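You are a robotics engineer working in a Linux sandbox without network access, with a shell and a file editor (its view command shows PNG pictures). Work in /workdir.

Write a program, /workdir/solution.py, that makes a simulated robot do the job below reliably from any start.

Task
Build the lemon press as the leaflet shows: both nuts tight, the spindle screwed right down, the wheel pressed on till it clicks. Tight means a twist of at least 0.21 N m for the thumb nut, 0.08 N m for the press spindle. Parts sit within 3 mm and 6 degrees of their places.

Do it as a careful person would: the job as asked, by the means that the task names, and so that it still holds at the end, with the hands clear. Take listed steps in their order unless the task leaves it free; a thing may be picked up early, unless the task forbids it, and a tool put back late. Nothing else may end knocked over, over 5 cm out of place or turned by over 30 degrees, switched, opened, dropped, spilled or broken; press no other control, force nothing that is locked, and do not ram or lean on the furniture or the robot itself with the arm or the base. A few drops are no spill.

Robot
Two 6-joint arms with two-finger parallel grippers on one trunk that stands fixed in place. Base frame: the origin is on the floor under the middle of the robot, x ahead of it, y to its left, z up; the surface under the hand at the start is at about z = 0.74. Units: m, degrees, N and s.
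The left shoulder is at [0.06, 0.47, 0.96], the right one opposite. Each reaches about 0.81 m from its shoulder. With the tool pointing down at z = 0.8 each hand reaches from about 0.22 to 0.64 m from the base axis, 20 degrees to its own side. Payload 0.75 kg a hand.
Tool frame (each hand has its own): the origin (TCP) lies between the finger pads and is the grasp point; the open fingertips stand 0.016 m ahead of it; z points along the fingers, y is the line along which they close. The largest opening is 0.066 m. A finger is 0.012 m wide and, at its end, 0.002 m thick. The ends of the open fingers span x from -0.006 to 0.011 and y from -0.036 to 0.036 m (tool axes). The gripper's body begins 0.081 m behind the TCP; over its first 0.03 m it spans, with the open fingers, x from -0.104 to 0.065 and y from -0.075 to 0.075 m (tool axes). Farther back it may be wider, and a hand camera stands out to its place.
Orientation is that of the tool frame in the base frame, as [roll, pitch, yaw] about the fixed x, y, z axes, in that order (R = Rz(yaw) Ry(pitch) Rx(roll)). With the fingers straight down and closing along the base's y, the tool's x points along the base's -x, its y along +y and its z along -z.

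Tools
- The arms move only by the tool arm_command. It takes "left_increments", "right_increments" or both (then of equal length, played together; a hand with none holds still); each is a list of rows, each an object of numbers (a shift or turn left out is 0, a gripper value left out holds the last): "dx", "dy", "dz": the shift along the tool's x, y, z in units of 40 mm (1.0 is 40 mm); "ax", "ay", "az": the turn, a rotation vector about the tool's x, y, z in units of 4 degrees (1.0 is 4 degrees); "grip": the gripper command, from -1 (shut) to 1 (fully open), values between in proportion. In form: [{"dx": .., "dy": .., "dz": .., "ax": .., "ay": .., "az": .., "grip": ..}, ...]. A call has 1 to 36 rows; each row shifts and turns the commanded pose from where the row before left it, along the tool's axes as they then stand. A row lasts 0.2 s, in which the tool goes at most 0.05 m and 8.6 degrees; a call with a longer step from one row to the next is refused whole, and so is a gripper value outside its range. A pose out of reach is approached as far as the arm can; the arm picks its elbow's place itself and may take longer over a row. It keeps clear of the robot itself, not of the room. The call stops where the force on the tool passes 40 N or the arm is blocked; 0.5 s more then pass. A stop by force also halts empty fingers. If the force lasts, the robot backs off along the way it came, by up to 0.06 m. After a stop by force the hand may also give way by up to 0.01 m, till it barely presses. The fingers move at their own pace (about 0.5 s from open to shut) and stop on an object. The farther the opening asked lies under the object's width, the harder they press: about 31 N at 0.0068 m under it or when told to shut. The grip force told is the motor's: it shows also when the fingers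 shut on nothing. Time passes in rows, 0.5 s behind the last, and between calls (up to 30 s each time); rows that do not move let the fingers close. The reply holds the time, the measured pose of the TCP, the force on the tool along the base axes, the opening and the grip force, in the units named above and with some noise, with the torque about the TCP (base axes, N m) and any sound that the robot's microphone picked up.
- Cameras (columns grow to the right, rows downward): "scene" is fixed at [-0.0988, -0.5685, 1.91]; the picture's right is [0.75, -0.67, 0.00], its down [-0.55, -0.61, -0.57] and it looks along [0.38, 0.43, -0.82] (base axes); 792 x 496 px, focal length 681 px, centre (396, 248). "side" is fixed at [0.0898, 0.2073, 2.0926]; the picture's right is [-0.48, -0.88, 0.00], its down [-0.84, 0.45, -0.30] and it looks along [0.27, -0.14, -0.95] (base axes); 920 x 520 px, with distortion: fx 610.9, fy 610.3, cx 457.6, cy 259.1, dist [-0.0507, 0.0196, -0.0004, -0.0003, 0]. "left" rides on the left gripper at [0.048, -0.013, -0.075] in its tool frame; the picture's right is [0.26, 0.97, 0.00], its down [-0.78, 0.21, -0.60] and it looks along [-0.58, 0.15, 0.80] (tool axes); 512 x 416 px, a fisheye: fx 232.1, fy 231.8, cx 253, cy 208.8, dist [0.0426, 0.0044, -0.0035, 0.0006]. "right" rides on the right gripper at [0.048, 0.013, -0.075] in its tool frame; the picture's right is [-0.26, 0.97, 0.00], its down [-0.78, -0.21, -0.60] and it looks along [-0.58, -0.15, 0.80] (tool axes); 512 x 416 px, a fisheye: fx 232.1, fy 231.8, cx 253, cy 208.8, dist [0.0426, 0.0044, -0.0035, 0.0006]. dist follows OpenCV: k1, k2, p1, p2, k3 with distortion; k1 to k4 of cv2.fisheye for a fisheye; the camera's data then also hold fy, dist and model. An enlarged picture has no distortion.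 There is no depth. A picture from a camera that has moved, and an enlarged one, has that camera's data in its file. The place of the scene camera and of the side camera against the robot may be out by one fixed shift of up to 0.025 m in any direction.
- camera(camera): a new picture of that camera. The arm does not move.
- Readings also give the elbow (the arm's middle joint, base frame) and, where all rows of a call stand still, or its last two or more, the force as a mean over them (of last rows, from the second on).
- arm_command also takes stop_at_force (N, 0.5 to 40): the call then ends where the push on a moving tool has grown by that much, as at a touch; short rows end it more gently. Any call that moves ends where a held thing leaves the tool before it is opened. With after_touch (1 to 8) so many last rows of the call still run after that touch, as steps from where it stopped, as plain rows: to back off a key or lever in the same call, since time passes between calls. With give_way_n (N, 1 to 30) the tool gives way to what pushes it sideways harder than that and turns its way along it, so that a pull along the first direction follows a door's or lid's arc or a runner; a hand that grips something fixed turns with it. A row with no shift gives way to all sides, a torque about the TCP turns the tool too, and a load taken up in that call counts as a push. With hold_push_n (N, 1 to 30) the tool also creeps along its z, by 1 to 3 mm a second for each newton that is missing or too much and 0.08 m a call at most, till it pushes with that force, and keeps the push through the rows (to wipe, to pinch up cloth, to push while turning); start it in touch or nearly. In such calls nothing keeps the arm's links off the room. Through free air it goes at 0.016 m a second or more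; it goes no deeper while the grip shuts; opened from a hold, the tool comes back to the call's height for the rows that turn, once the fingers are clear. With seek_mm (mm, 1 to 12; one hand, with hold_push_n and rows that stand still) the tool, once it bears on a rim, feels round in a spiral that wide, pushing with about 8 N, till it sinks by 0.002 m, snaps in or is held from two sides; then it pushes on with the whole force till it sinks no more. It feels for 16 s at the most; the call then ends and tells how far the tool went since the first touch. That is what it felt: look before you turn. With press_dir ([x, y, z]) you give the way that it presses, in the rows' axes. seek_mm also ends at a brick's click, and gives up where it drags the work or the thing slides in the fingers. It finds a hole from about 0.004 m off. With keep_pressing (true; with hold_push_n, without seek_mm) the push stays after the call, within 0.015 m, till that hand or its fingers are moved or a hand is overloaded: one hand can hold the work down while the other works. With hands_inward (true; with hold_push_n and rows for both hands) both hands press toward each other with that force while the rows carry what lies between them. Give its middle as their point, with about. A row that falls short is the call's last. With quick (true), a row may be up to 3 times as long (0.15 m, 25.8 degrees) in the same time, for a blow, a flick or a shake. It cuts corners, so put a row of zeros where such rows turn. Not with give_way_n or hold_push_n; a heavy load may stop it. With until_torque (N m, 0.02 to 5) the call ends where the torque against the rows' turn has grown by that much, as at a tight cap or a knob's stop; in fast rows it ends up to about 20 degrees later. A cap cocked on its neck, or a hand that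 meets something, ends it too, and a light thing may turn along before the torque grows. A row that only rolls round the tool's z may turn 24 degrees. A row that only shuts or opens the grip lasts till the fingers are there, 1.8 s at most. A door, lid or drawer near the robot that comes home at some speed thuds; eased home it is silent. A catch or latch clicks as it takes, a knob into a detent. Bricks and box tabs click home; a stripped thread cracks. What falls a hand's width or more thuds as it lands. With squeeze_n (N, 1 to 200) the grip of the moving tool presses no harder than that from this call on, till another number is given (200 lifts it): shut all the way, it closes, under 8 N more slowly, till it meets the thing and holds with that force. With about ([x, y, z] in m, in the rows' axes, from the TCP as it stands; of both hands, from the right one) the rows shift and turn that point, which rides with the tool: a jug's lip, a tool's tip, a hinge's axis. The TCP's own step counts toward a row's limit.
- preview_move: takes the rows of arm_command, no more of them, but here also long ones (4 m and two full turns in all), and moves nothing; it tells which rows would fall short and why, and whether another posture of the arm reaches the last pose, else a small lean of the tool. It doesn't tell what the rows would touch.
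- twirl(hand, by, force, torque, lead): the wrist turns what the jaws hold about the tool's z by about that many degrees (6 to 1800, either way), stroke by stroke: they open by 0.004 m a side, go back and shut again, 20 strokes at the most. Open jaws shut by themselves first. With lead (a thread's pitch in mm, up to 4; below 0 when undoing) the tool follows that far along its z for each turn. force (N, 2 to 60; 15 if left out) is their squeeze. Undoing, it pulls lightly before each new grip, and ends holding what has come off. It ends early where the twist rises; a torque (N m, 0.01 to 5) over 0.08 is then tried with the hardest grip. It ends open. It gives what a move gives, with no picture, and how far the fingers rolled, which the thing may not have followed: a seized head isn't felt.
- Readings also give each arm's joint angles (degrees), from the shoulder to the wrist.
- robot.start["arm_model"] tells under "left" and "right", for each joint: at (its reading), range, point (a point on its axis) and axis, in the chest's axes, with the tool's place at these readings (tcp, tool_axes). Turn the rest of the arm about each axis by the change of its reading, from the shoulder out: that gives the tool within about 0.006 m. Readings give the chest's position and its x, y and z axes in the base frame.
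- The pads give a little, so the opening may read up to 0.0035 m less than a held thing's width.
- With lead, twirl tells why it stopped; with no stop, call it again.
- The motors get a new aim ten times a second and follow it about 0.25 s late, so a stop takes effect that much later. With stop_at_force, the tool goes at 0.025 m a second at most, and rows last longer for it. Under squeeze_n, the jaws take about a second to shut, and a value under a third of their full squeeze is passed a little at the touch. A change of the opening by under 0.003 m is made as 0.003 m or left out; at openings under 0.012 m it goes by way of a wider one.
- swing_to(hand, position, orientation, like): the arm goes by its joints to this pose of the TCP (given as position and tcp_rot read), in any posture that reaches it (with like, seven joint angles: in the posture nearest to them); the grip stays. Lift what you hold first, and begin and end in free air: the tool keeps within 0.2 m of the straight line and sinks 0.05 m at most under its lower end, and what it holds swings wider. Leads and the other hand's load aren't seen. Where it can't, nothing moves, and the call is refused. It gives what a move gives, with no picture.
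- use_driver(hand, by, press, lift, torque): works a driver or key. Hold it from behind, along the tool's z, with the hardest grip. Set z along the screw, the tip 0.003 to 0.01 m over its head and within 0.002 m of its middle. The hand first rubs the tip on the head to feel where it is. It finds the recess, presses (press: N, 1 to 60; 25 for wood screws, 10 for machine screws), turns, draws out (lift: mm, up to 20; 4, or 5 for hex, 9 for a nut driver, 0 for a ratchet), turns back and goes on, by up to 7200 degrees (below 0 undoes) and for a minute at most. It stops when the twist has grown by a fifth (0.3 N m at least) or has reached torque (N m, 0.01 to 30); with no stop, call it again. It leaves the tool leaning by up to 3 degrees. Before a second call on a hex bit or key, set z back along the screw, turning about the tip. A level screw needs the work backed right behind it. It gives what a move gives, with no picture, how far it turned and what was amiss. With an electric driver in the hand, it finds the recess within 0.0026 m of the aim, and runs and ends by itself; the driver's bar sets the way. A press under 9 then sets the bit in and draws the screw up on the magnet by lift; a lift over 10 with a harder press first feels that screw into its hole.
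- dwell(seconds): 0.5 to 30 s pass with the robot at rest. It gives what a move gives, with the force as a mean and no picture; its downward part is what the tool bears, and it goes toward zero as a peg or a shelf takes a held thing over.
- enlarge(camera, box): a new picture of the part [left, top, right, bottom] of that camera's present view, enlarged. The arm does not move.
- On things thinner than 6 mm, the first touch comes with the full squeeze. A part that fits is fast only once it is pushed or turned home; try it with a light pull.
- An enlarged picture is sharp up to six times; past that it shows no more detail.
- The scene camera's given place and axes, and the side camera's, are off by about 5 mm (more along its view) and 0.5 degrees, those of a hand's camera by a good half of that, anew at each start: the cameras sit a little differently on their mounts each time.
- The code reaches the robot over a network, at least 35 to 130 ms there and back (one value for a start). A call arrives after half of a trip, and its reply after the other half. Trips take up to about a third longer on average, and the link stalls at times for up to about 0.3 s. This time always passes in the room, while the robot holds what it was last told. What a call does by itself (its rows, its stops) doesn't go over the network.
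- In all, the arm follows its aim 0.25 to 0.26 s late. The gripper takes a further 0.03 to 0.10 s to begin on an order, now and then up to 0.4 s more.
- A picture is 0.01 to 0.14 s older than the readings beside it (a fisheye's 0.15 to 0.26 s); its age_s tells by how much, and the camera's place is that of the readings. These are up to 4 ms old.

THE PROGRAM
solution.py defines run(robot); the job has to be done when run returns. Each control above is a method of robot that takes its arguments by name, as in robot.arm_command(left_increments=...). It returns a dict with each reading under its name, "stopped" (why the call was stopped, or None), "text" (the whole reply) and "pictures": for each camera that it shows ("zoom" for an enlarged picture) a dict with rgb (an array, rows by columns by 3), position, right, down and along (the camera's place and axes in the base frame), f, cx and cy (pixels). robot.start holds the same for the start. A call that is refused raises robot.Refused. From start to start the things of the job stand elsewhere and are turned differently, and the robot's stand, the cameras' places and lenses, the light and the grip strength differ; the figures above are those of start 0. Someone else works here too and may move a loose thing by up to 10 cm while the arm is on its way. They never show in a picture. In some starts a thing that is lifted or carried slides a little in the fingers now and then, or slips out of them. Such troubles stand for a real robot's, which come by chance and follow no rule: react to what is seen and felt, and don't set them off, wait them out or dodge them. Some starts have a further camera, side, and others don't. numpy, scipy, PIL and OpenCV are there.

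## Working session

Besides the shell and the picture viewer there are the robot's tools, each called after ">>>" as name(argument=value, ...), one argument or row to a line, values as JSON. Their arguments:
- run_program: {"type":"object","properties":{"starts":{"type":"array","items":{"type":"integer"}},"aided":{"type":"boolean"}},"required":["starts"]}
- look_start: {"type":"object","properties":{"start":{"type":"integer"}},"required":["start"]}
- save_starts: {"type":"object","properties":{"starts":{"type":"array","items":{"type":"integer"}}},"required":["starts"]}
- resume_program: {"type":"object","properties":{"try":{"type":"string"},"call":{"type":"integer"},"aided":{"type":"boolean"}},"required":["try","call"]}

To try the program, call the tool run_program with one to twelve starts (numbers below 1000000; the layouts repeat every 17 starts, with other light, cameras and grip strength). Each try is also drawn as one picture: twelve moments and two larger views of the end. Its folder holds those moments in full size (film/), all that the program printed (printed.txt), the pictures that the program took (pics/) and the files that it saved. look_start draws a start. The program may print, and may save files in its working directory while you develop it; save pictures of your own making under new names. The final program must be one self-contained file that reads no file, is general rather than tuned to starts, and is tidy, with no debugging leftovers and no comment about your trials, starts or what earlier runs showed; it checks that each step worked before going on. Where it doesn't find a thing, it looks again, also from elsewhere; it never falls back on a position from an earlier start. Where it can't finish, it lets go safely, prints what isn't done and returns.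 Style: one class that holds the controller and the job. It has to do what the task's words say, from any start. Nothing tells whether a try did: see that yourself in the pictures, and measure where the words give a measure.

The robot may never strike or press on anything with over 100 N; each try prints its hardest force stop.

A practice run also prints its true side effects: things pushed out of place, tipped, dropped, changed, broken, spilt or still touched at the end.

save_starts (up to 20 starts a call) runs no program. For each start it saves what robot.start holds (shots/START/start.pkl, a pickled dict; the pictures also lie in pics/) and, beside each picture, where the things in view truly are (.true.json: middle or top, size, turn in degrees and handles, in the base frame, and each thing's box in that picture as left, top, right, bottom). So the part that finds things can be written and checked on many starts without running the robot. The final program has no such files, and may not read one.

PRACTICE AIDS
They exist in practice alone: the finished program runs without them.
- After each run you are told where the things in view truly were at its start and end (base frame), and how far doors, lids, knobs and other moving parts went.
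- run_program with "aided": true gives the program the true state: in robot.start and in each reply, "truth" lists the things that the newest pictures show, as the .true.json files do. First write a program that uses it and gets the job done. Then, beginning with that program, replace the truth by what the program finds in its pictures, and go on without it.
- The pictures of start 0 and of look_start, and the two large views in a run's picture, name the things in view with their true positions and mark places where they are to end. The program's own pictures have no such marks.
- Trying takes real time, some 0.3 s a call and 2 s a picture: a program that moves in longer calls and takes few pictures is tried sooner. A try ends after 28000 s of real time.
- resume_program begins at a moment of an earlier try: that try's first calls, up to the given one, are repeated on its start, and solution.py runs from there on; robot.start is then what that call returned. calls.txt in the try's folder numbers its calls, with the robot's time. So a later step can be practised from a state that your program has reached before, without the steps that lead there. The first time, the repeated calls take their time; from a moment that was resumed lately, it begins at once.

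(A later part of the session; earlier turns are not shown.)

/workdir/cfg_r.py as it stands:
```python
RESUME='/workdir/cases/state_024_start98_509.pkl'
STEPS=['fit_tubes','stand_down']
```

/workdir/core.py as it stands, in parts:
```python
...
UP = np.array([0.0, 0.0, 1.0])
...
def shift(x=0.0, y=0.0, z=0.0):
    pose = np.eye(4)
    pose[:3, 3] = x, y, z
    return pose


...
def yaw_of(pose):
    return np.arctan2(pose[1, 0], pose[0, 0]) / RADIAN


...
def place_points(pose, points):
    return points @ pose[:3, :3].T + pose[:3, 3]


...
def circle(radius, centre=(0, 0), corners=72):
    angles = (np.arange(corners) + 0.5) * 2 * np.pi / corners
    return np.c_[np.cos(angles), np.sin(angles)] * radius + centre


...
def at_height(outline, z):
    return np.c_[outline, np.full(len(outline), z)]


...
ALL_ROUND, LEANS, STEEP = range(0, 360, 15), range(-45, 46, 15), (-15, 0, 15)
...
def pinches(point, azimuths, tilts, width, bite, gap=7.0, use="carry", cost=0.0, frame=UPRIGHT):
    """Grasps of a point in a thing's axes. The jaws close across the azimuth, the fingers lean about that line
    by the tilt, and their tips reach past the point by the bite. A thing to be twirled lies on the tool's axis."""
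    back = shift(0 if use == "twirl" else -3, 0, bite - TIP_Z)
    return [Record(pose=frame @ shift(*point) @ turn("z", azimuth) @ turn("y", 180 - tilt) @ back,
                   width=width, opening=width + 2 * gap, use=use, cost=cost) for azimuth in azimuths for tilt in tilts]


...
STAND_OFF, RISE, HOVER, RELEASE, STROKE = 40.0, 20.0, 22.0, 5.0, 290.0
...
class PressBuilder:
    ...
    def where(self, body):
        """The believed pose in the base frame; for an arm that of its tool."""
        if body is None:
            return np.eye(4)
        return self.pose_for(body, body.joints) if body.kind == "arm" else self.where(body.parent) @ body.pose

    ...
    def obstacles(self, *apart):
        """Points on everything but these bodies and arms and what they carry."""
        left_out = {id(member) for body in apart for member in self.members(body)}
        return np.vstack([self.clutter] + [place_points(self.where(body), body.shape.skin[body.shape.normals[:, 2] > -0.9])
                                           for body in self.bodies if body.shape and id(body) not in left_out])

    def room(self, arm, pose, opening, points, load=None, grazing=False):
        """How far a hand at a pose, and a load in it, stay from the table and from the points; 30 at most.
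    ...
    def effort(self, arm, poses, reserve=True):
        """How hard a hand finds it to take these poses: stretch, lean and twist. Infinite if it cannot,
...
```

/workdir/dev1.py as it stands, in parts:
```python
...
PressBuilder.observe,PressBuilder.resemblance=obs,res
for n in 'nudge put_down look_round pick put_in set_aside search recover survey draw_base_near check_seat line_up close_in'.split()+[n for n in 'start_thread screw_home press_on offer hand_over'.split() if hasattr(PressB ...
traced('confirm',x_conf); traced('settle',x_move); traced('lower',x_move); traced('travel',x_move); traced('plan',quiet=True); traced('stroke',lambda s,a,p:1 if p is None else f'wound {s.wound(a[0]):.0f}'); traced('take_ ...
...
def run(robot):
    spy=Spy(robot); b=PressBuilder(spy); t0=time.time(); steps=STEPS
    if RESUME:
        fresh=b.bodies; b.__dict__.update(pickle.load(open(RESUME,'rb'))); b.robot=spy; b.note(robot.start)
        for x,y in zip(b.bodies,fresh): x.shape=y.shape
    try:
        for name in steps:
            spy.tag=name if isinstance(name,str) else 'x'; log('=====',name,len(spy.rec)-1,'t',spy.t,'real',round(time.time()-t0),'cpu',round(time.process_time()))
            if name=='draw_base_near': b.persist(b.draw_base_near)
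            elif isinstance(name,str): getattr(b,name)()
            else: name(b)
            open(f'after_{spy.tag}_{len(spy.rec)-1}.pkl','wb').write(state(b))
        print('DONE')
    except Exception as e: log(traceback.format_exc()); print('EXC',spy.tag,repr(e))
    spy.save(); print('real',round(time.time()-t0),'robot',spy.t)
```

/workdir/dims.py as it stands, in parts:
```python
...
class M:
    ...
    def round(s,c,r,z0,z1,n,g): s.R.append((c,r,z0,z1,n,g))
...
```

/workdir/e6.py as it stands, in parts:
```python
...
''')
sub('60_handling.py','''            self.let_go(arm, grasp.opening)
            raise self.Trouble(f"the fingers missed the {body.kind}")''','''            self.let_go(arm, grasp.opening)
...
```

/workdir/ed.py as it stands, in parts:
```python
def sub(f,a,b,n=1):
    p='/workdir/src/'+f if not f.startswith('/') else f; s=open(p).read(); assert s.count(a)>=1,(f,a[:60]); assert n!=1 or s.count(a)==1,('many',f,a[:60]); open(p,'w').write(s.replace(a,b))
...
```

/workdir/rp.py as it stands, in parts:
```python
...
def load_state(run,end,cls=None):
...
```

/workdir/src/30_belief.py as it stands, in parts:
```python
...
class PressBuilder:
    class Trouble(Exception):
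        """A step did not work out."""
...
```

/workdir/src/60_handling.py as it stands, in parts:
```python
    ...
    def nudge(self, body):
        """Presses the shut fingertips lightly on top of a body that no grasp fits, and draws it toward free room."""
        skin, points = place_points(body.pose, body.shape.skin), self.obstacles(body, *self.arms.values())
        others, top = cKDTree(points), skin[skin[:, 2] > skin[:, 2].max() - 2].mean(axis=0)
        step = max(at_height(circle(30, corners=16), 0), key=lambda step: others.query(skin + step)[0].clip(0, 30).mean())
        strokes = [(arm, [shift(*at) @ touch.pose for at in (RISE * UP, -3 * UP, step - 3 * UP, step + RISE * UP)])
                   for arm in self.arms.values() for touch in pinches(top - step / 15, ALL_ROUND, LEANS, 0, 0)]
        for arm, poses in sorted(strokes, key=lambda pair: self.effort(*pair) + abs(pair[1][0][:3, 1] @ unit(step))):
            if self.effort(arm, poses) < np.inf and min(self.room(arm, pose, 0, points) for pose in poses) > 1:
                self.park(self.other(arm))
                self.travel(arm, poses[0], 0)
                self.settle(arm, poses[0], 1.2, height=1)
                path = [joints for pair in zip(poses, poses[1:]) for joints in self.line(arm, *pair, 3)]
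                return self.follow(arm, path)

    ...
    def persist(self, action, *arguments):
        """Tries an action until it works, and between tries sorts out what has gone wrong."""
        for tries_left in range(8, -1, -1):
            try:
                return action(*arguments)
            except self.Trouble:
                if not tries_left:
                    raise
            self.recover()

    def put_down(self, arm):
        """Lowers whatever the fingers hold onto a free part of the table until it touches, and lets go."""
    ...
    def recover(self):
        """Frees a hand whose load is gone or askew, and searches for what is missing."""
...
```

```bash
cd /workdir && cat src/65_screw.py; cat src/30_belief.py; cat rp.py; cat dev0.py
```

```text
    # ----------------------------------------------------------------------------------------------- screwing

    @staticmethod
    def wound(arm):
        """How far the wrist has turned from the beginning of a stroke."""
        return arm.joints[5] * JOINT_SIGNS[arm.side][5] + STROKE / 2

    def stroke(self, arm, degrees, pace=23.0, **options):
        """Turns what the fingers hold and gives the twist that it then resists with."""
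        reply = self.roll(arm, degrees, pace, **options)
        return max(reply[arm.side + "_ft_torque"][2], options.get("until_torque", 0) if reply["stopped"] else 0)

    def start_thread(self, arm, goal, seat):
        """Works the load down to its thread, gives it the first turn under a light push and opens the fingers."""
        body, seat = arm.held, seat @ turn("z", self.wound(arm))
        self.travel(arm, self.above(arm, goal, seat, goal.entry + HOVER))
        self.watch_load(arm, goal.marks)
        self.enter(arm, goal, seat)
        for height in np.arange(goal.entry - goal.lead_in - 3.5, goal.thread + 4, -3.5):
            stage = self.above(arm, goal, seat, height)
            self.slide(arm, stage, 3)
            self.roll(arm, 60)
            self.roll(arm, -60)
            if self.where(arm)[2, 3] > stage[2, 3] + 4.5:
                self.back_out(arm, goal, seat, "sticks in its hole")
        if self.lower(arm, self.above(arm, goal, seat, goal.thread - 3), 3) > 6.5:
            self.back_out(arm, goal, seat, "sticks before its thread")
        self.roll(arm, STROKE, until_torque=0.2)
        self.watch_load(arm)
        height = (invert(self.where(goal.parent)) @ self.where(body))[2, 3]
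        self.put(body, goal.parent, shift(*seat[:2, 3], height), [0.2, 0.2, 1, 0.2, 0.2, 0])
        arm.held = None
        self.slide(arm, self.where(arm))
        self.set_grip(arm, arm.grasp.opening)

    def take_thread(self, arm, body, goal, squeeze):
        """Winds the wrist back and shuts the fingers on a part that sits on its thread, wherever the hand is."""
        grasp = next(grasp for grasp in GRASPS[body.kind] if grasp.use == "twirl")

        def wound_back():
            pose = self.where(body) @ grasp.pose
            joints = self.line(arm, pose, pose, 1)[0]
            return pose @ turn("z", -joints[5] * JOINT_SIGNS[arm.side][5] - STROKE / 2)

        if length(self.where(arm)[:3, 3] - wound_back()[:3, 3]) > 12:
            self.park(self.other(arm))
            self.close_in(arm, body, Record(**dict(vars(grasp), pose=invert(self.where(body)) @ wound_back())))
        if arm.opening < grasp.width + 4:
            self.set_grip(arm, grasp.opening)
        self.renew_aim(arm)
        sunk = wound_back()[2, 3] - self.where(arm)[2, 3]
        if sunk > 0.5:
            self.slide(arm, shift(z=sunk + 1) @ self.where(arm), 2, rest=1)
        self.roll(arm, -self.wound(arm), rest=2)
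        self.loosen(body, [0, 0, 1 + goal.pitch / 2, 0, 0, 0])
        if not self.sight(self.look(arm), body):
            self.let_go(arm, grasp.opening)
            self.lost = body
            raise self.Trouble(f"the {body.kind} is not on its thread")
        self.settle(arm, wound_back(), 0.9, height=0.6)
        self.set_grip(arm, 0, squeeze_n=squeeze)
        if abs(arm.opening + 1 - grasp.width) > 3:
            self.let_go(arm, grasp.opening)
            raise self.Trouble(f"the fingers missed the {body.kind}")

    def catch_thread(self, arm, body, goal):
        """Lifts a part that has slid past the start of its thread, and lets it down on that slowly."""
        for height in (goal.thread + 4, goal.thread - 3):
            before = self.where(arm)
            self.slide(arm, shift(z=goal.seat[2, 3] + height - body.pose[2, 3]) @ before, 1.2, rest=1)
            body.pose = shift(z=self.where(arm)[2, 3] - before[2, 3]) @ body.pose
        self.loosen(body, [0, 0, 2, 0, 0, 0])

    def screw_home(self, body, goal):
        """Runs a part down its thread with a light grip, then tightens it in small steps, well past its torque."""
        arm = self.arms[min(goal.sides, key=lambda side: length(self.where(body)[:3, 3] - SHOULDER[side]))]
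        try:
            for _ in range(int(1.5 * goal.thread / goal.pitch * 360 / STROKE) + 3):
                self.take_thread(arm, body, goal, LIGHT_GRIP)
                near = body.pose[2, 3] < goal.seat[2, 3] + 2 + goal.pitch
                if self.stroke(arm, STROKE, 12 if near else 23, until_torque=0.13) >= 0.13:
                    break
            else:
                self.catch_thread(arm, body, goal)
                raise self.Trouble(f"the {body.kind} does not come to its stop")
            self.take_thread(arm, body, goal, goal.grip)
            twists = []
            while len(twists) < 13 and max(twists, default=0) < goal.torque + 0.13:
                twists.append(self.stroke(arm, 2))
            self.roll(arm, (arm.joints - arm.aim)[5] * JOINT_SIGNS[arm.side][5])
        finally:
            self.set_grip(arm, 2 * body.shape.half[0] + 14, squeeze_n=HARD_GRIP)
        if body.pose[2, 3] > goal.seat[2, 3] + 4 or max(twists) < goal.torque + 0.06:
            raise self.Trouble(f"the {body.kind} is not tight")
        self.put(body, goal.parent, goal.seat, [0.2, 0.2, 0.5, 0.2, 0.2, 0])
        self.let_go(arm, arm.opening)

# ---------------------------------------------------------------------------------------------- the controller

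CAMERA_MOUNT = {"left": pose_of([48.2, -12.8, -74.7, -31.15, -24.0, 72.45]),
                "right": pose_of([48.2, 12.8, -74.7, -25.7, -33.35, 100.8])}
OFFSET_SPREAD = np.array([1.8, 0.8, 0.8, 4.0, 2.5, 2.5])
PLAY = np.array([0.06, 0.08, 0.08, 0.1, 0.12, 0.12])
JOINT_SCATTER = np.array([0.06, 0.14, 0.15, 0.06, 0.09, 0.08])
STIFFNESS = np.array([4.0, 4.5, 4.4, 0.9, 3.0, 0.18])
FLAT = np.array([1, 1, 0, 0, 0, 1])
SLIPS = [0.5, 0.1, 0.5, 0.6, 0.8, 0.4], [1.5, 0.3, 1.5, 1.8, 2.4, 1.2], [4, 0.3, 8, 1.5, 4, 1], [3, 0.5, 3, 4, 12, 3]
SEAT_DOUBTS = [0.7, 0.7, 2, 1.5, 1.5, 1], [3, 3, 6, 5, 5, 5]
BOTH = ("left", "right")
AWAY = shift(z=-5000)
PLATFORM = np.array([(x, y, z) for y in range(-620, 621, 10) for x, z in ((185, 800), (185, 820), (185, 840), (160, 840), (130, 840))], float)
STAND_OFF, RISE, HOVER, RELEASE, STROKE = 40.0, 20.0, 22.0, 5.0, 290.0
LIGHT_GRIP, HARD_GRIP = 13, 200
PECKS = [(0, 0), (0, 0), (1.2, 0), (-0.6, 1), (-0.6, -1), (-2, 0), (1, 1.7), (1, -1.7)]
# Rounds of places (x, y, z, tilt, twist) from which the right hand looks at its half of the table; the left mirrors them.
STATIONS = [[(375, -370, 1000, 0, 0), (455, -420, 945, -12, 0), (455, -335, 945, 0, -60), (385, -225, 950, -15, -30),
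             (450, -220, 945, 24, 0), (345, -90, 980, 0, 0), (480, -80, 945, 15, 90)],
            [(400, -500, 950, 10, 0), (470, -300, 950, 28, 0), (420, -280, 940, 0, 30), (310, -400, 960, -4, 0),
             (385, -170, 940, -15, 0), (455, -115, 940, 0, -60)]]


class PressBuilder:
    class Trouble(Exception):
        """A step did not work out."""

    def __init__(self, robot):
        self.robot = robot
        self.covariance = np.zeros((0, 0))
        self.bodies = []
        self.clutter = PLATFORM
        self.shapes = {"base": base_shape(), "pan": pan_shape(), "rack": rack_shape(), "stave": stave_shape(),
                       "hoop": hoop_shape(), "ram": ram_shape(), "stand": stand_shape(), "tube": tube_shape(),
                       "beam": beam_shape(), "nut": nut_shape(), "spindle": spindle_shape(), "wheel": wheel_shape()}
        self.arms = {side: self.add_arm(side) for side in BOTH}
        (self.base, self.rack, self.pan, self.stand, self.beam, self.wheel, self.hoop, self.ram, self.spindle, *self.nuts) = (
            self.add_body(kind, None, AWAY, np.zeros(6)) for kind in "base rack pan stand beam wheel hoop ram spindle nut nut".split())
        self.staves = [self.add_body("stave", self.rack, slot, [0.6, 0.6, 0.2, 0.3, 0.3, 2]) for slot in RACK_SLOTS]
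        self.tubes = [self.add_body("tube", self.stand, slot, [0.6, 0.6, 0.4, 0.3, 0.3, 0]) for slot in STAND_SLOTS]
        self.lost = None
        self.note(robot.start)

    # ------------------------------------------------------------------------------------------------- belief

    def add_states(self, spread):
        first, count = len(self.covariance), len(spread)
        self.covariance = np.pad(self.covariance, (0, count))
        self.covariance[first:, first:] = np.diag(np.square(spread))
        return slice(first, first + count)

    def add_body(self, kind, parent, pose, spread, shape=None):
        """Adds a thing whose pose is given against its parent: another body, an arm, or None for the room."""
        body = Record(kind=kind, shape=shape or self.shapes.get(kind), parent=parent, pose=pose, last_seen=None,
                      rise=RISE + {"stave": 5, "tube": 12}.get(kind, 0), states=self.add_states(spread),
                      places=[(parent, pose)] if kind in ("stave", "tube") else [])
        self.bodies.append(body)
        return body

    def add_arm(self, side):
        """An arm's foot and camera sit a little off, and its joints differ from their readings by offsets and play."""
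        arm = Record(kind="arm", side=side, errors=np.zeros(12), joints=np.zeros(6), opening=WIDEST, held=None,
                     grasp=None, view=None, parked=False,
                     aim=None, aim_known=False, heading=np.zeros(6), trim=np.zeros((2, 6)), table_colour=None,
                     states=self.add_states(np.r_[OFFSET_SPREAD, PLAY]))
        arm.parent = self.add_body("foot", None, shift(*SHOULDER[side]), [4, 4, 3, 0.4, 0.4, 0])
        arm.camera = self.add_body("camera", arm, CAMERA_MOUNT[side], [2.5, 2.5, 2.5, 0.6, 0.6, 0.6])
        arm.palm = self.add_body("palm", arm, np.eye(4), np.zeros(6), palm_shape(-1 if side == "left" else 1))
        arm.fingers = [self.add_body("finger", arm, np.eye(4), np.zeros(6), finger_shape(sign)) for sign in (-1, 1)]
        return arm

    @staticmethod
    def misplacement(arm):
        """The motion that takes an arm from where it is meant to stand to where it stands."""
        return arm.parent.pose @ shift(*-SHOULDER[arm.side])

    def pose_for(self, arm, joints):
        """Where the tool truly is when the joints read so."""
        return self.misplacement(arm) @ tool_pose(arm.side, joints + arm.errors[:6] + arm.errors[6:])

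    def joints_for(self, arm, pose):
        """What the joints read when the tool truly is there; None if it is out of reach."""
        joints = solve_joints(arm.side, invert(self.misplacement(arm)) @ pose)
        return None if joints is None else joints - arm.errors[:6] - arm.errors[6:]

    def where(self, body):
        """The believed pose in the base frame; for an arm that of its tool."""
        if body is None:
            return np.eye(4)
        return self.pose_for(body, body.joints) if body.kind == "arm" else self.where(body.parent) @ body.pose

    def is_missing(self, body):
        return self.where(body)[2, 3] < 0

    def sensitivity(self, body):
        """The body's twist in the base frame for a unit of each state."""
        matrix = np.zeros((6, len(self.covariance)))
        while body is not None:
            if body.kind == "arm":
                twists = joint_twists(body.side, body.joints + body.errors[:6])
                matrix[:, body.states] = np.tile(adjoint(self.misplacement(body)) @ twists, 2)
            else:
                matrix[:, body.states] = adjoint(self.where(body))
            body = body.parent
        return matrix

    def relative_sensitivity(self, body, other):
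        """The same for the body's motion against another, in the body's own axes."""
        return adjoint(invert(self.where(body))) @ (self.sensitivity(body) - self.sensitivity(other))

    def correct(self, change):
        for arm in self.arms.values():
            arm.errors = arm.errors + change[arm.states]
        for body in self.bodies:
            if change[body.states].any():
                body.pose = body.pose @ pose_of(change[body.states])

    def put(self, body, parent, pose, spread, kept=np.zeros(6)):
        """Gives a body a new parent and pose. Kept and spread, both in the parent's axes, tell which of its
        former errors stay with it and how large the new ones are."""
        old_axes, new_axes = (np.kron(np.eye(2), at[:3, :3]) for at in (invert(self.where(parent)) @ self.where(body), pose))
        change = np.eye(len(self.covariance))
        change[body.states] = new_axes.T @ np.diag(kept) @ old_axes @ self.relative_sensitivity(body, parent)
        self.covariance = change @ self.covariance @ change.T
        body.parent, body.pose = parent, pose
        self.loosen(body, spread)

    def loosen(self, body, spread):
        """Adds doubt about a body's pose, in its parent's axes; a load turns about the fingertips."""
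        pivot = shift(3, 0, 8) if body.parent is not None and body.parent.kind == "arm" else shift(*body.pose[:3, 3])
        axes = adjoint(invert(body.pose) @ pivot)
        axes[5] *= body.kind not in ROUND
        self.covariance[body.states, body.states] += axes @ np.diag(np.square(spread)) @ axes.T

    def note(self, reply):
        """Takes over the readings of a reply."""
        self.latest = Record(stances=[], heard=str(reply.get("heard", "")))
        for side, arm in self.arms.items():
            pose = shift(*np.multiply(reply[side + "_position"], 1000))
            pose[:3, :3] = Rotation.from_euler("xyz", reply[side + "_tcp_rot"], degrees=True).as_matrix()
            joints = solve_joints(side, pose)
            if joints is None:
                joints = np.delete(reply[side + "_joint angles"], 2)
            if arm.aim is None or reply.get("stopped"):
                arm.aim, arm.aim_known = joints, False
            arm.opening, arm.grip_force = reply[side + "_grip_width"] * 1000, reply[side + "_grip_force"]
            self.latest.stances.append((joints, arm.opening))
        self.revisit(self.latest)
        return reply

    def set_joints(self, arm, joints):
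        """What is known of the joints' play fades as they move."""
        kept = np.full(6, np.exp(-np.abs(joints - arm.joints).max() / 15))
        play = np.arange(6, 12) + arm.states.start
        arm.joints = joints
        arm.errors[6:] *= kept
        self.covariance[play] *= kept[:, None]
        self.covariance[:, play] *= kept
        self.covariance[play, play] += (1 - kept ** 2) * PLAY ** 2

# replay a run (own solution.py) up to a call and dump the belief: rp.py run call -> cases/state_run_call.pkl ; load_state() gives it with the present core
import sys,pickle,glob,re,types,numpy as np,cv2
def dump(run,end):
    D=f'/workdir/runs/{run}'; src=open(D+'/solution.py').read(); src=src[:src.index('import pickle, time, traceback')]
    m=types.ModuleType('old'); sys.modules['old']=m; exec(src,m.__dict__); rec=pickle.load(open(D+'/rec.pkl','rb'))
    steps='survey fit_pan fit_staves fit_hoop fit_ram fit_tubes fit_beam fit_nuts fit_spindle fit_wheel stand_down'.split()
    k,name,f=max((int(x.group(2)),x.group(1),f) for f in glob.glob(D+'/after_*') for x in [re.search(r'after_(\w+)_(\d+).pkl',f)] if int(x.group(2))<=end); K=[k]
    class Stop(Exception): pass
    class R:
        Refused=KeyError
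        def __getattr__(s,n):
            def g(**a):
                K[0]+=1
                if K[0]>=len(rec) or K[0]>end: raise Stop
                r=dict(rec[K[0]]); assert r['call']==n,(K,n,r['call']); r['pictures']={c:dict(p,rgb=cv2.imdecode(p['rgb'],1)) for c,p in r['pictures'].items()}; return r
            return g
    b=m.PressBuilder.__new__(m.PressBuilder); b.__dict__.update(pickle.load(open(f,'rb'))); b.robot=R()
    try:
        for n in steps[steps.index(name)+1:]: getattr(b,n)()
    except (Stop,m.PressBuilder.Trouble,AssertionError) as e: print('end',K,repr(e))
    b.robot=None
    for a in b.arms.values(): a.view.slopes={}; a.view.colours={}
    pickle.dump(b.__dict__,open(f'/workdir/cases/state_{run}_{end}.pkl','wb'))
def load_state(run,end,cls=None):
    import os,core
    f=f'/workdir/cases/state_{run}_{end}.pkl'
    if not os.path.exists(f): dump(run,end)
    cls=cls or core.PressBuilder; b=cls.__new__(cls); b.__dict__.update(pickle.load(open(f,'rb')))
    fresh=core.PressBuilder(core.Record(start=pickle.load(open('/workdir/cases/start.pkl','rb'))))
    for x,y in zip(b.bodies,fresh.bodies): x.shape=y.shape
    b.t=0; b.looks=0; b.note_=[]; return b
import pickle, time, traceback
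class Spy:
    """records every call"""
    def __init__(s,robot): s._r=robot; s.start=robot.start; s.Refused=robot.Refused; s.rec=[]; s.f=open('png.bin','w+b'); s.tag='start'; s.keep('start',{},robot.start); s.t=0
    def keep(s,name,k,r):
        d={a:v for a,v in r.items() if a!='pictures'}; d['call']=name; d['args']=k; d['tag']=s.tag
        d['pictures']={c:dict(p,rgb=s.f.write(cv2.imencode('.png',p['rgb'])[1].tobytes())) for c,p in r.get('pictures',{}).items()}; s.rec.append(d); s.t=r.get('time_s',getattr(s,'t',0))
    def __getattr__(s,name):
        def f(**k):
            r=getattr(s._r,name)(**k); s.keep(name,k,r); return r
        return f
    def save(s):
        import os,resource; print('peak MB',resource.getrusage(resource.RUSAGE_SELF).ru_maxrss//1024); s.f.seek(0)
        for d in s.rec:
            for p in d['pictures'].values(): p['rgb']=np.frombuffer(s.f.read(p['rgb']),np.uint8)
        pickle.dump(s.rec,open('rec.pkl','wb')); os.remove('png.bin')
LOG=open('log.txt','w') if __name__!='offline' else None
def log(*a): print(*a,file=LOG,flush=True)
np.set_printoptions(precision=2,suppress=True,linewidth=200)
```

```bash
cd /workdir && ls runs/027_start98; cat runs/027_start98/calls.txt | tail -5 | cut -c1-600; tail -30 runs/027_start98/log.txt; sed -n 505,512p runs/024_start98/calls.txt | cut -c1-400
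```

```text
calls.txt
film
film.png
log.txt
pics
printed.txt
rec.pkl
solution.py
506 719.1 s arm_command
507 719.2 s camera
508 724.2 s arm_command
509 724.2 s camera
510 736.0 s arm_command
  File "solution.py", line 2334, in g
    try: r=f(s,*a,**k)
           ~^^^^^^^^^^
  File "solution.py", line 2069, in search
    if self.search_near(body, body.last_seen, restings):
       ~~~~~~~~~~~~~~~~^^^^^^^^^^^^^^^^^^^^^^^^^^^^^^^^
  File "solution.py", line 2044, in search_near
    views = self.look_round(spot)
  File "solution.py", line 2334, in g
    try: r=f(s,*a,**k)
           ~^^^^^^^^^^
  File "solution.py", line 2018, in look_round
    views.append(self.view_from(arm, pose))
                 ~~~~~~~~~~~~~~^^^^^^^^^^^
  File "solution.py", line 1984, in view_from
    self.travel(arm, pose, None if arm.held else WIDEST)
    ~~~~~~~~~~~^^^^^^^^^^^^^^^^^^^^^^^^^^^^^^^^^^^^^^^^^
  File "solution.py", line 2334, in g
    try: r=f(s,*a,**k)
           ~^^^^^^^^^^
  File "solution.py", line 1541, in travel
    self.follow(arm, path, opening, rest=1)
    ~~~~~~~~~~~^^^^^^^^^^^^^^^^^^^^^^^^^^^^
  File "solution.py", line 1255, in follow
    return self.play([(arm, aims + aims[-1:] * rest)], opening, **options)
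           ~~~~~~~~~^^^^^^^^^^^^^^^^^^^^^^^^^^^^^^^^^^^^^^^^^^^^^^^^^^^^^^
  File "solution.py", line 1250, in play
    raise self.Trouble("the arm could not go where it was sent")
<run_path>.PressBuilder.Trouble: the arm could not go where it was sent

505 715.7 s camera
506 719.1 s arm_command
507 719.2 s camera
508 724.2 s arm_command
509 724.2 s camera
510 735.8 s arm_command
511 735.8 s camera
512 738.9 s arm_command
```

```bash
cd /workdir && export OMP_NUM_THREADS=1 && python3 - <<'E'
from ed import *
s=open('dev1.py').read()
s=s.replace("        for x,y in zip(b.bodies,fresh): x.shape=y.shape\n","        for x,y in zip(b.bodies,fresh): x.shape=y.shape\n        for a in b.arms.values(): a.aim=a.joints; a.aim_known=False\n")
open('dev1.py','w').write(s)
E
python3 build.py; cat > t79.py <<'E'
import rp,core,sys
from core import *
np.set_printoptions(precision=1,suppress=True,linewidth=200)
b=rp.load_state(sys.argv[1],int(sys.argv[2])); self=b
for t in b.tubes: print(t.parent and t.parent.kind, b.where(t)[:3,3], b.where(t)[:3,2], t.last_seen is not None)
body=[t for t in b.tubes if t.parent is None][0]
for x in b.bodies:
    if x.parent is None and x.shape: print(x.kind,b.where(x)[:3,3],round(yaw_of(b.where(x))))
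skin, points = place_points(body.pose, body.shape.skin), self.obstacles(body, *self.arms.values())
others, top = cKDTree(points), skin[skin[:, 2] > skin[:, 2].max() - 2].mean(axis=0)
step = max(at_height(circle(30, corners=16), 0), key=lambda step: others.query(skin + step)[0].clip(0, 30).mean())
print(top,step)
strokes = [(arm, [shift(*at) @ touch.pose for at in (RISE * UP, -3 * UP, step - 3 * UP, step + RISE * UP)])
           for arm in self.arms.values() for touch in pinches(top - step / 15, ALL_ROUND, LEANS, 0, 0)]
for arm,poses in strokes:
    e=self.effort(arm,poses)
    if e<np.inf: print(arm.side,poses[1][:3,3],poses[1][:3,2],round(e,2),[round(self.room(arm,p,0,points),1) for p in poses])
E
python3 t79.py 024_start98 509; cat src/25_grasps.py
```

```text
base [330.1 101.9 751.8] [0. 0. 1.] False
None [ 529.3 -205.5  747.6] [0.1 1.  0. ] True
base [326.1   8.9 740. ] -93
rack [336.5 341.9 740. ] 96
stand [ 606.2 -135.3  740. ] -87
beam [ 511.3 -203.7  740. ] 84
wheel [ 327.4 -293.7  740. ] 0
spindle [ 631.8 -335.1  753.7] -169
nut [438.3 409.4 740. ] 45
nut [ 425.9 -251.8  740. ] -30
tube [ 529.3 -205.5  747.6] 140
[ 535.9 -139.1  758.1] [ 16.7 -24.9   0. ]
right [ 537.8 -137.5  770.2] [ 0.  0. -1.] 0.38 [np.float64(18.1), np.float64(-1.5), np.float64(12.9), np.float64(18.3)]
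right [ 533.8 -137.5  770.5] [ 0.3  0.  -1. ] 0.15 [np.float64(14.3), np.float64(-1.4), np.float64(10.5), np.float64(20.3)]
right [ 529.9 -137.5  769.7] [ 0.5  0.  -0.9] 0.7 [np.float64(12.1), np.float64(-1.6), np.float64(7.1), np.float64(21.7)]
right [ 526.3 -137.5  767.9] [ 0.7  0.  -0.7] 2.14 [np.float64(11.1), np.float64(-1.6), np.float64(2.5), np.float64(20.9)]
right [ 537.7 -136.7  770.2] [ 0.  0. -1.] 0.39 [np.float64(18.1), np.float64(-1.1), np.float64(11.2), np.float64(18.1)]
right [ 533.8 -137.7  770.5] [ 0.3  0.1 -1. ] 0.14 [np.float64(14.3), np.float64(-1.3), np.float64(9.1), np.float64(17.5)]
right [ 530.  -138.7  769.7] [ 0.5  0.1 -0.9] 1.0 [np.float64(12.1), np.float64(-1.9), np.float64(5.9), np.float64(18.9)]
right [ 526.6 -139.7  767.9] [ 0.7  0.2 -0.7] 3.52 [np.float64(11.0), np.float64(-2.4), np.float64(2.1), np.float64(18.8)]
right [ 537.4 -136.   770.2] [ 0.  0. -1.] 0.4 [np.float64(7.9), np.float64(-0.8), np.float64(10.0), np.float64(18.1)]
right [ 533.9 -138.   770.5] [ 0.2  0.1 -1. ] 0.14 [np.float64(14.3), np.float64(-1.2), np.float64(7.9), np.float64(16.0)]
right [ 530.5 -139.9  769.7] [ 0.4  0.2 -0.9] 1.23 [np.float64(12.1), np.float64(-1.6), np.float64(5.7), np.float64(17.8)]
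right [ 536.9 -135.3  770.2] [ 0.  0. -1.] 0.4 [np.float64(8.1), np.float64(-0.7), np.float64(10.0), np.float64(14.0)]
right [ 534.1 -138.2  770.5] [ 0.2  0.2 -1. ] 0.15 [np.float64(14.3), np.float64(-0.8), np.float64(8.4), np.float64(16.2)]
right [ 531.3 -141.   769.7] [ 0.4  0.4 -0.9] 1.2 [np.float64(12.2), np.float64(-1.1), np.float64(6.3), np.float64(16.9)]
right [ 536.3 -134.9  770.2] [ 0.  0. -1.] 0.39 [np.float64(10.0), np.float64(-1.5), np.float64(11.8), np.float64(16.3)]
right [ 534.3 -138.3  770.5] [ 0.1  0.2 -1. ] 0.17 [np.float64(14.3), np.float64(-1.5), np.float64(9.9), np.float64(16.5)]
right [ 532.3 -141.7  769.7] [ 0.2  0.4 -0.9] 0.82 [np.float64(12.1), np.float64(-1.5), np.float64(6.8), np.float64(16.4)]
right [ 530.5 -144.9  767.9] [ 0.4  0.6 -0.7] 2.91 [np.float64(11.3), np.float64(-2.0), np.float64(3.4), np.float64(17.7)]
right [ 535.6 -134.6  770.2] [ 0.  0. -1.] 0.38 [np.float64(18.1), np.float64(-1.1), np.float64(13.7), np.float64(19.2)]
right [ 534.6 -138.4  770.5] [ 0.1  0.3 -1. ] 0.19 [np.float64(14.3), np.float64(-1.4), np.float64(11.8), np.float64(16.9)]
right [ 533.5 -142.2  769.7] [ 0.1  0.5 -0.9] 0.81 [np.float64(12.1), np.float64(-1.5), np.float64(9.5), np.float64(17.9)]
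right [ 532.6 -145.7  767.9] [ 0.2  0.7 -0.7] 2.12 [np.float64(11.2), np.float64(-1.4), np.float64(6.3), np.float64(18.2)]
right [ 534.8 -134.5  770.2] [ 0.  0. -1.] 0.36 [np.float64(18.1), np.float64(-1.1), np.float64(14.4), np.float64(19.0)]
right [ 534.8 -138.5  770.5] [ 0.   0.3 -1. ] 0.22 [np.float64(14.4), np.float64(-1.3), np.float64(13.7), np.float64(19.1)]
right [ 534.8 -142.4  769.7] [ 0.   0.5 -0.9] 0.84 [np.float64(12.7), np.float64(-1.5), np.float64(12.4), np.float64(18.8)]
right [ 534.8 -146.   767.9] [ 0.   0.7 -0.7] 1.93 [np.float64(11.4), np.float64(-1.8), np.float64(7.7), np.float64(18.6)]
right [ 534.  -134.6  770.2] [-0.  0. -1.] 0.36 [np.float64(18.1), np.float64(-1.2), np.float64(12.0), np.float64(18.1)]
right [ 535.1 -138.4  770.5] [-0.1  0.3 -1. ] 0.28 [np.float64(14.3), np.float64(-0.9), np.float64(13.7), np.float64(19.7)]
right [ 536.1 -142.2  769.7] [-0.1  0.5 -0.9] 0.85 [np.float64(12.1), np.float64(-0.9), np.float64(12.4), np.float64(19.6)]
right [ 537.  -145.7  767.9] [-0.2  0.7 -0.7] 1.82 [np.float64(11.3), np.float64(-0.8), np.float64(9.5), np.float64(18.5)]
right [ 531.4 -131.6  768.9] [ 0.1 -0.2 -1. ] 0.85 [np.float64(14.9), np.float64(-1.2), np.float64(8.4), np.float64(17.0)]
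right [ 533.3 -134.9  770.2] [-0.  0. -1.] 0.37 [np.float64(18.1), np.float64(-1.2), np.float64(10.0), np.float64(18.1)]
right [ 535.3 -138.3  770.5] [-0.1  0.2 -1. ] 0.58 [np.float64(14.2), np.float64(-1.3), np.float64(11.8), np.float64(20.2)]
right [ 537.3 -141.7  769.7] [-0.2  0.4 -0.9] 1.31 [np.float64(12.5), np.float64(-0.4), np.float64(12.4), np.float64(20.4)]
right [ 527.6 -130.3  766.7] [ 0.4 -0.4 -0.9] 0.79 [np.float64(13.5), np.float64(-1.7), np.float64(5.3), np.float64(18.6)]
right [ 530.  -132.6  768.9] [ 0.2 -0.2 -1. ] 0.35 [np.float64(14.9), np.float64(-1.6), np.float64(7.7), np.float64(16.9)]
right [ 532.7 -135.3  770.2] [-0.  0. -1.] 0.41 [np.float64(18.1), np.float64(-0.3), np.float64(10.3), np.float64(18.1)]
right [ 523.7 -131.1  763.7] [ 0.6 -0.4 -0.7] 1.61 [np.float64(-0.0), np.float64(-16.3), np.float64(-2.5), np.float64(13.8)]
right [ 526.  -132.4  766.7] [ 0.4 -0.2 -0.9] 0.76 [np.float64(13.1), np.float64(-1.4), np.float64(4.5), np.float64(20.0)]
right [ 528.9 -134.   768.9] [ 0.2 -0.1 -1. ] 0.31 [np.float64(14.8), np.float64(-0.7), np.float64(8.5), np.float64(19.0)]
right [ 532.2 -136.   770.2] [-0.  0. -1.] 0.48 [np.float64(18.1), np.float64(-0.6), np.float64(10.9), np.float64(18.1)]
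right [ 522.5 -134.1  763.7] [ 0.7 -0.2 -0.7] 1.74 [np.float64(7.8), np.float64(-2.9), np.float64(-2.6), np.float64(13.4)]
right [ 525.  -134.8  766.7] [ 0.5 -0.1 -0.9] 0.82 [np.float64(13.1), np.float64(-1.4), np.float64(5.7), np.float64(22.0)]
right [ 528.2 -135.7  768.9] [ 0.2 -0.1 -1. ] 0.42 [np.float64(14.8), np.float64(-1.1), np.float64(9.4), np.float64(21.6)]
right [ 531.9 -136.7  770.2] [-0.  0. -1.] 0.6 [np.float64(18.1), np.float64(-1.1), np.float64(12.3), np.float64(20.1)]
right [ 522.  -137.5  763.7] [ 0.7 -0.  -0.7] 2.04 [np.float64(13.2), np.float64(-2.2), np.float64(0.7), np.float64(20.8)]
right [ 524.7 -137.5  766.7] [ 0.5 -0.  -0.9] 0.91 [np.float64(13.3), np.float64(-1.6), np.float64(5.9), np.float64(22.7)]
right [ 528.  -137.5  768.9] [ 0.3 -0.  -1. ] 0.6 [np.float64(14.8), np.float64(-1.4), np.float64(9.9), np.float64(22.7)]
right [ 531.8 -137.5  770.2] [-0.  0. -1.] 0.79 [np.float64(18.1), np.float64(-1.5), np.float64(12.9), np.float64(20.3)]
right [ 522.5 -140.8  763.7] [ 0.7  0.2 -0.7] 3.4 [np.float64(12.7), np.float64(-2.4), np.float64(0.2), np.float64(19.2)]
right [ 525.  -140.1  766.7] [ 0.5  0.1 -0.9] 1.53 [np.float64(13.1), np.float64(-1.9), np.float64(4.5), np.float64(20.3)]
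right [ 528.2 -139.2  768.9] [ 0.3  0.1 -1. ] 0.88 [np.float64(14.8), np.float64(-1.3), np.float64(8.6), np.float64(19.4)]
right [ 531.9 -138.2  770.2] [-0. -0. -1.] 1.05 [np.float64(18.1), np.float64(-1.1), np.float64(11.2), np.float64(18.1)]
right [ 527.6 -144.6  766.7] [ 0.4  0.4 -0.9] 1.95 [np.float64(13.2), np.float64(-1.4), np.float64(4.9), np.float64(18.4)]
right [ 530.  -142.3  768.9] [ 0.2  0.2 -1. ] 1.07 [np.float64(14.9), np.float64(-0.8), np.float64(8.4), np.float64(17.1)]
right [ 528.4 -148.5  763.7] [ 0.4  0.6 -0.7] 2.8 [np.float64(12.8), np.float64(-2.0), np.float64(-5.2), np.float64(11.0)]
right [ 529.7 -146.2  766.7] [ 0.3  0.4 -0.9] 1.16 [np.float64(13.2), np.float64(-1.5), np.float64(6.6), np.float64(17.6)]
right [ 531.4 -143.3  768.9] [ 0.1  0.2 -1. ] 0.73 [np.float64(14.9), np.float64(-1.5), np.float64(9.0), np.float64(16.7)]
right [ 533.3 -140.   770.2] [-0. -0. -1.] 0.9 [np.float64(18.1), np.float64(-1.5), np.float64(11.8), np.float64(18.1)]
right [ 531.5 -149.8  763.7] [ 0.2  0.7 -0.7] 2.02 [np.float64(7.5), np.float64(-8.8), np.float64(-3.8), np.float64(11.6)]
right [ 532.2 -147.3  766.7] [ 0.1  0.5 -0.9] 0.94 [np.float64(13.7), np.float64(-1.5), np.float64(8.7), np.float64(17.9)]
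right [ 533.1 -144.   768.9] [ 0.1  0.3 -1. ] 0.52 [np.float64(15.0), np.float64(-1.4), np.float64(11.7), np.float64(17.4)]
right [ 534.  -140.3  770.2] [-0. -0. -1.] 0.68 [np.float64(18.1), np.float64(-1.1), np.float64(13.7), np.float64(18.5)]
right [ 534.8 -150.2  763.7] [ 0.   0.7 -0.7] 1.81 [np.float64(8.0), np.float64(-4.5), np.float64(7.4), np.float64(18.0)]
right [ 534.8 -147.6  766.7] [ 0.   0.5 -0.9] 0.87 [np.float64(13.1), np.float64(-1.5), np.float64(12.9), np.float64(18.8)]
right [ 534.8 -144.3  768.9] [ 0.   0.3 -1. ] 0.39 [np.float64(14.9), np.float64(-1.3), np.float64(14.0), np.float64(19.1)]
right [ 534.8 -140.5  770.2] [-0. -0. -1.] 0.53 [np.float64(18.1), np.float64(-1.1), np.float64(14.4), np.float64(18.6)]
right [ 538.1 -149.8  763.7] [-0.2  0.7 -0.7] 1.68 [np.float64(12.7), np.float64(-0.8), np.float64(-1.8), np.float64(14.3)]
right [ 537.4 -147.3  766.7] [-0.1  0.5 -0.9] 0.81 [np.float64(13.3), np.float64(-0.9), np.float64(12.9), np.float64(19.6)]
right [ 536.6 -144.   768.9] [-0.1  0.3 -1. ] 0.32 [np.float64(15.0), np.float64(-0.9), np.float64(13.7), np.float64(19.7)]
right [ 535.6 -140.3  770.2] [ 0. -0. -1.] 0.43 [np.float64(18.1), np.float64(-1.2), np.float64(12.0), np.float64(18.1)]
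right [ 538.2 -143.3  768.9] [-0.1  0.2 -1. ] 0.54 [np.float64(15.0), np.float64(-1.3), np.float64(11.8), np.float64(20.2)]
right [ 536.3 -140.   770.2] [ 0. -0. -1.] 0.38 [np.float64(18.1), np.float64(-1.2), np.float64(10.0), np.float64(18.1)]
right [ 534.3 -136.6  770.5] [ 0.1 -0.2 -1. ] 0.88 [np.float64(14.2), np.float64(-1.2), np.float64(8.4), np.float64(16.1)]
right [ 536.9 -139.6  770.2] [ 0. -0. -1.] 0.36 [np.float64(18.1), np.float64(-0.4), np.float64(10.2), np.float64(18.1)]
right [ 534.1 -136.7  770.5] [ 0.2 -0.2 -1. ] 0.35 [np.float64(14.2), np.float64(-1.6), np.float64(8.1), np.float64(16.0)]
right [ 531.3 -133.9  769.7] [ 0.4 -0.4 -0.9] 0.86 [np.float64(12.2), np.float64(-1.7), np.float64(5.4), np.float64(18.1)]
right [ 528.8 -131.4  767.9] [ 0.5 -0.5 -0.7] 1.81 [np.float64(11.7), np.float64(-1.9), np.float64(1.9), np.float64(18.1)]
right [ 537.4 -139.   770.2] [ 0. -0. -1.] 0.36 [np.float64(18.1), np.float64(-0.6), np.float64(10.9), np.float64(18.1)]
right [ 533.9 -136.9  770.5] [ 0.2 -0.1 -1. ] 0.2 [np.float64(14.3), np.float64(-0.7), np.float64(9.0), np.float64(17.7)]
right [ 530.5 -135.   769.7] [ 0.4 -0.3 -0.9] 0.76 [np.float64(12.0), np.float64(-1.4), np.float64(5.8), np.float64(18.6)]
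right [ 527.4 -133.2  767.9] [ 0.6 -0.4 -0.7] 1.73 [np.float64(11.4), np.float64(-1.8), np.float64(2.1), np.float64(18.5)]
right [ 537.7 -138.2  770.2] [ 0. -0. -1.] 0.37 [np.float64(18.1), np.float64(-1.1), np.float64(12.3), np.float64(18.1)]
right [ 533.8 -137.2  770.5] [ 0.3 -0.1 -1. ] 0.17 [np.float64(14.2), np.float64(-1.1), np.float64(10.0), np.float64(19.6)]
right [ 530.  -136.2  769.7] [ 0.5 -0.1 -0.9] 0.74 [np.float64(12.1), np.float64(-1.4), np.float64(6.8), np.float64(21.4)]
right [ 526.6 -135.2  767.9] [ 0.7 -0.2 -0.7] 1.86 [np.float64(11.2), np.float64(-2.7), np.float64(2.3), np.float64(20.3)]

# ------------------------------------------------------------------------------------------------------ grasps

ALL_ROUND, LEANS, STEEP = range(0, 360, 15), range(-45, 46, 15), (-15, 0, 15)
DIAGONALS = [quarter + angle for quarter in range(0, 360, 90) for angle in (35, 45, 55)]
ON_TABLE = "carry", "twirl", "shift"


def pinches(point, azimuths, tilts, width, bite, gap=7.0, use="carry", cost=0.0, frame=UPRIGHT):
    """Grasps of a point in a thing's axes. The jaws close across the azimuth, the fingers lean about that line
    by the tilt, and their tips reach past the point by the bite. A thing to be twirled lies on the tool's axis."""
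    back = shift(0 if use == "twirl" else -3, 0, bite - TIP_Z)
    return [Record(pose=frame @ shift(*point) @ turn("z", azimuth) @ turn("y", 180 - tilt) @ back,
                   width=width, opening=width + 2 * gap, use=use, cost=cost) for azimuth in azimuths for tilt in tilts]


def wall_pinches(point, azimuths, tilts, width, bite, cost=0.0):
    """Grasps of a wall that runs round a thing's z, at a point turned by each azimuth."""
    return [grasp for azimuth in azimuths for grasp in
            pinches(place_points(turn("z", azimuth), np.array(point)), (azimuth, azimuth + 180), tilts, width, bite, cost=cost)]


GRASPS = {
    "base": [grasp for x in (-ROD_OFFSET, ROD_OFFSET) for grasp in pinches((x, 0, 58), ALL_ROUND, LEANS, 8, 11, 9)
             if grasp.pose[0, 2] * x < 1],
    "pan": (wall_pinches((0, 68.8, 12), (-90, 0, 90), LEANS, 2.5, 5)
            + [grasp for x in (-35, 35) for grasp in wall_pinches((x, 68.8, 12), (0, 90, 180, 270), LEANS, 2.5, 5, 1.0)]),
    "stave": [grasp for z in (8, STAVE_LENGTH - 8) for grasp in
              pinches((0, 0, z), (0, 180), ALL_ROUND, 9, 7) + pinches((0, 0, z), (90, 270), ALL_ROUND, 18, 2.5, use="shift")
              + pinches((0, 0, z), (0, 180), DIAGONALS, 9, 4, cost=0.5)
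              + pinches((0, 0, z), (90, 270), DIAGONALS, 18, -1.2, use="shift", cost=0.5)],
    "hoop": wall_pinches((0, 43.3, HOOP_HEIGHT - 1.5), ALL_ROUND, STEEP, 12, 5.5),
    "ram": (pinches((0, 0, RAM_HEIGHT - 12), ALL_ROUND, STEEP, 28, 7, 6)
            + pinches((0, 0, RAM_HEIGHT - 12), ALL_ROUND, range(30, 331, 15), 28, 7, 6, use="shift")),
    "tube": [grasp for z in (12, TUBE_LENGTH - 12) for grasp in
             pinches((0, 0, z), ALL_ROUND, ALL_ROUND, 18, 7) + pinches((0, 0, z), ALL_ROUND, DIAGONALS, 18, 4, cost=0.5)],
    "beam": pinches((0, 0, 12), (0, 180), LEANS, 30, 6),
    "nut": (pinches((0, 0, 6), ALL_ROUND, [0], 30, 2.3, use="twirl")
            + pinches((0, 0, 7.5), ALL_ROUND, (*LEANS, -50, 50), 30, 1.5, use="shift")
            + pinches((0, 0, 4.2), ALL_ROUND, (130, 150, 180, 210, 230), 30, 1.0, use="shift")),
    "spindle": (pinches((0, 0, 7), ALL_ROUND, [0], 28, 4.5, use="twirl")
                + pinches((0, 0, -22), ALL_ROUND, (-80, -90, -105), 12, 5.5, 6, use="offer")
                + pinches((0, 0, 7), ALL_ROUND, ALL_ROUND, 28, 4, 5, use="shift")
                + pinches((0, 0, 7), np.arange(0, 360, 7.5), np.arange(-135, -44, 7.5), 28, 1.5, 5, use="shift", cost=0.5)
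                + pinches((0, 7, 0), (0, 180), ALL_ROUND, 14, -7.2, 5, use="shift", cost=0.5, frame=turn("x", 90))),
    "wheel": pinches((0, 0, 19), ALL_ROUND, STEEP, 24, 5.5) + pinches((0, 0, 19), ALL_ROUND, (-45, -30, 30, 45), 24, 5.5, use="shift"),
}

# The poses, in a thing's own axes, in which it looks and serves the same.
SPINS = [turn("z", angle) for angle in ALL_ROUND]
HALF_TURNS = [turn("z", 0), turn("z", 180)]
ALIKE = {"pan": [UPRIGHT], "hoop": SPINS, "ram": SPINS, "beam": HALF_TURNS, "nut": SPINS, "spindle": SPINS, "wheel": SPINS,
         "stave": HALF_TURNS + [pose @ shift(z=STAVE_LENGTH) @ turn("y", 180) for pose in HALF_TURNS],
         "tube": SPINS + [pose @ shift(z=TUBE_LENGTH) @ turn("y", 180) for pose in SPINS]}
```

```bash
cd /workdir && export OMP_NUM_THREADS=1 && cat > t80.py <<'E'
import rp,core,sys
from core import *
np.set_printoptions(precision=1,suppress=True,linewidth=200)
b=rp.load_state(sys.argv[1],int(sys.argv[2])); self=b
body=[t for t in b.tubes if t.parent is None][0]
skin=place_points(body.pose, body.shape.skin)
d=cKDTree(skin).query(b.clutter)[0]
print(b.clutter[d<30])
img=np.full((900,900,3),255,np.uint8); c=skin.mean(0)
def dot(p,col,r=1):
    for q in p: cv2.circle(img,(int(450-(q[1]-c[1])*3),int(450-(q[0]-c[0])*3)),r,col,-1)
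dot(b.obstacles(body,*b.arms.values()),(150,150,150)); dot(b.clutter,(0,0,255),3); dot(skin,(255,0,0))
cv2.imwrite('v/a.png',img)
E
python3 t80.py 024_start98 509
```

```text
[]
```

View /workdir/v/a.png

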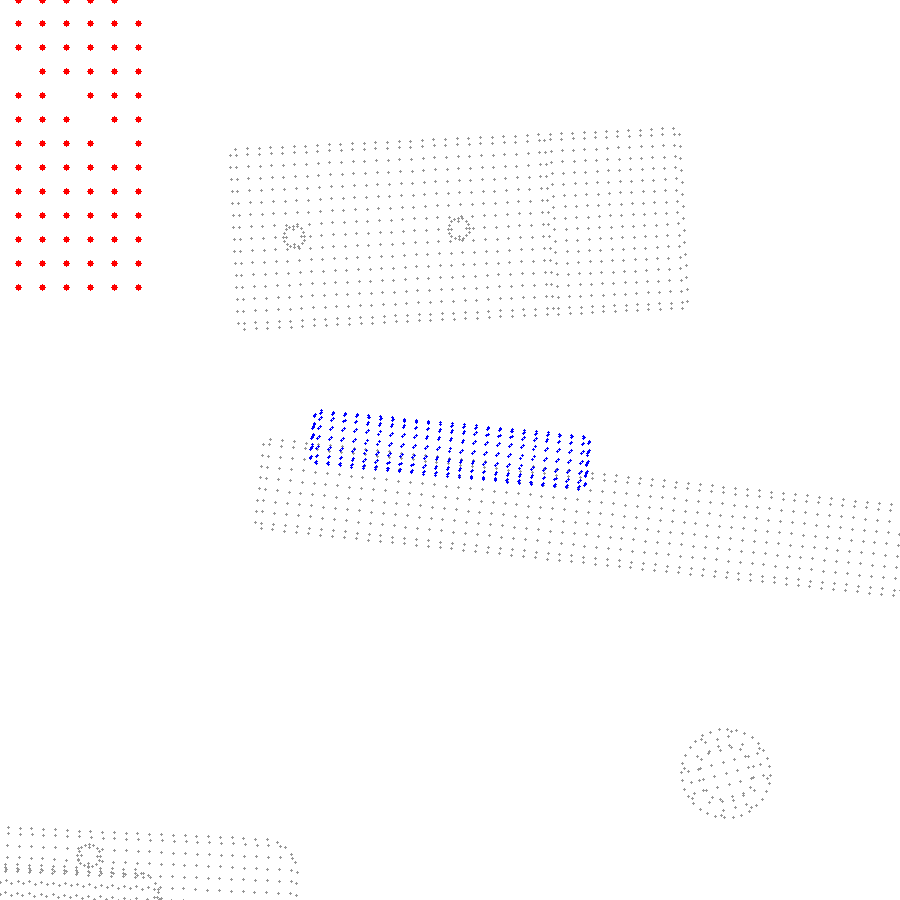

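```bash
cd /workdir && export OMP_NUM_THREADS=1 && python3 - <<'E'
from ed import *
sub('60_handling.py',"min(self.room(arm, pose, 0, points) for pose in poses) > 1:","min(self.room(arm, shift(z=5) @ pose, 0, points) for pose in poses) > 1:")
sub('60_handling.py','''        for tries_left in range(8, -1, -1):
            try:
                return action(*arguments)
            except self.Trouble:
                if not tries_left:
                    raise
            self.recover()
''','''        for tries_left in range(8, -1, -1):
            try:
                if tries_left < 8:
                    self.recover()
                return action(*arguments)
            except self.Trouble:
                if not tries_left:
                    raise
''')
E
grep -n "cannot be found\|has not been found" src/*.py; python3 build.py dev0.py dev1.py cfg_r.py
```

```text
src/60_handling.py:265:            raise self.Trouble(f"the {self.lost.kind} has not been found")
src/70_job.py:28:            raise self.Trouble("the base cannot be found")
src/70_job.py:94:            raise self.Trouble(f"the {body.kind} cannot be found")
```

```bash
cd /workdir && export OMP_NUM_THREADS=1 && python3 - <<'E'
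from ed import *
sub('60_handling.py','''                if tries_left < 8:
                    self.recover()
                return action(*arguments)
            except self.Trouble:
                if not tries_left:
                    raise
''','''                self.recover()
                return action(*arguments)
            except self.Trouble as trouble:
                if not tries_left or isinstance(trouble, self.Missing):
                    raise
''')
sub('30_belief.py','''        """A step did not work out."""
''','''        """A step did not work out."""

    class Missing(Trouble):
        """A part is nowhere to be seen."""
''')
sub('70_job.py','raise self.Trouble(f"the {body.kind} cannot be found")','raise self.Missing(f"the {body.kind} cannot be found")')
sub('70_job.py','raise self.Trouble("the base cannot be found")','raise self.Missing("the base cannot be found")')
s=open('dev1.py').read()
s=s.replace("for n in 'nudge put_down look_round pick put_in set_aside search recover survey","for n in 'nudge put_down look_round pick put_in set_aside search survey")
open('dev1.py','w').write(s)
E
python3 build.py dev0.py dev1.py cfg_r.py
```

```text
(no output)
```

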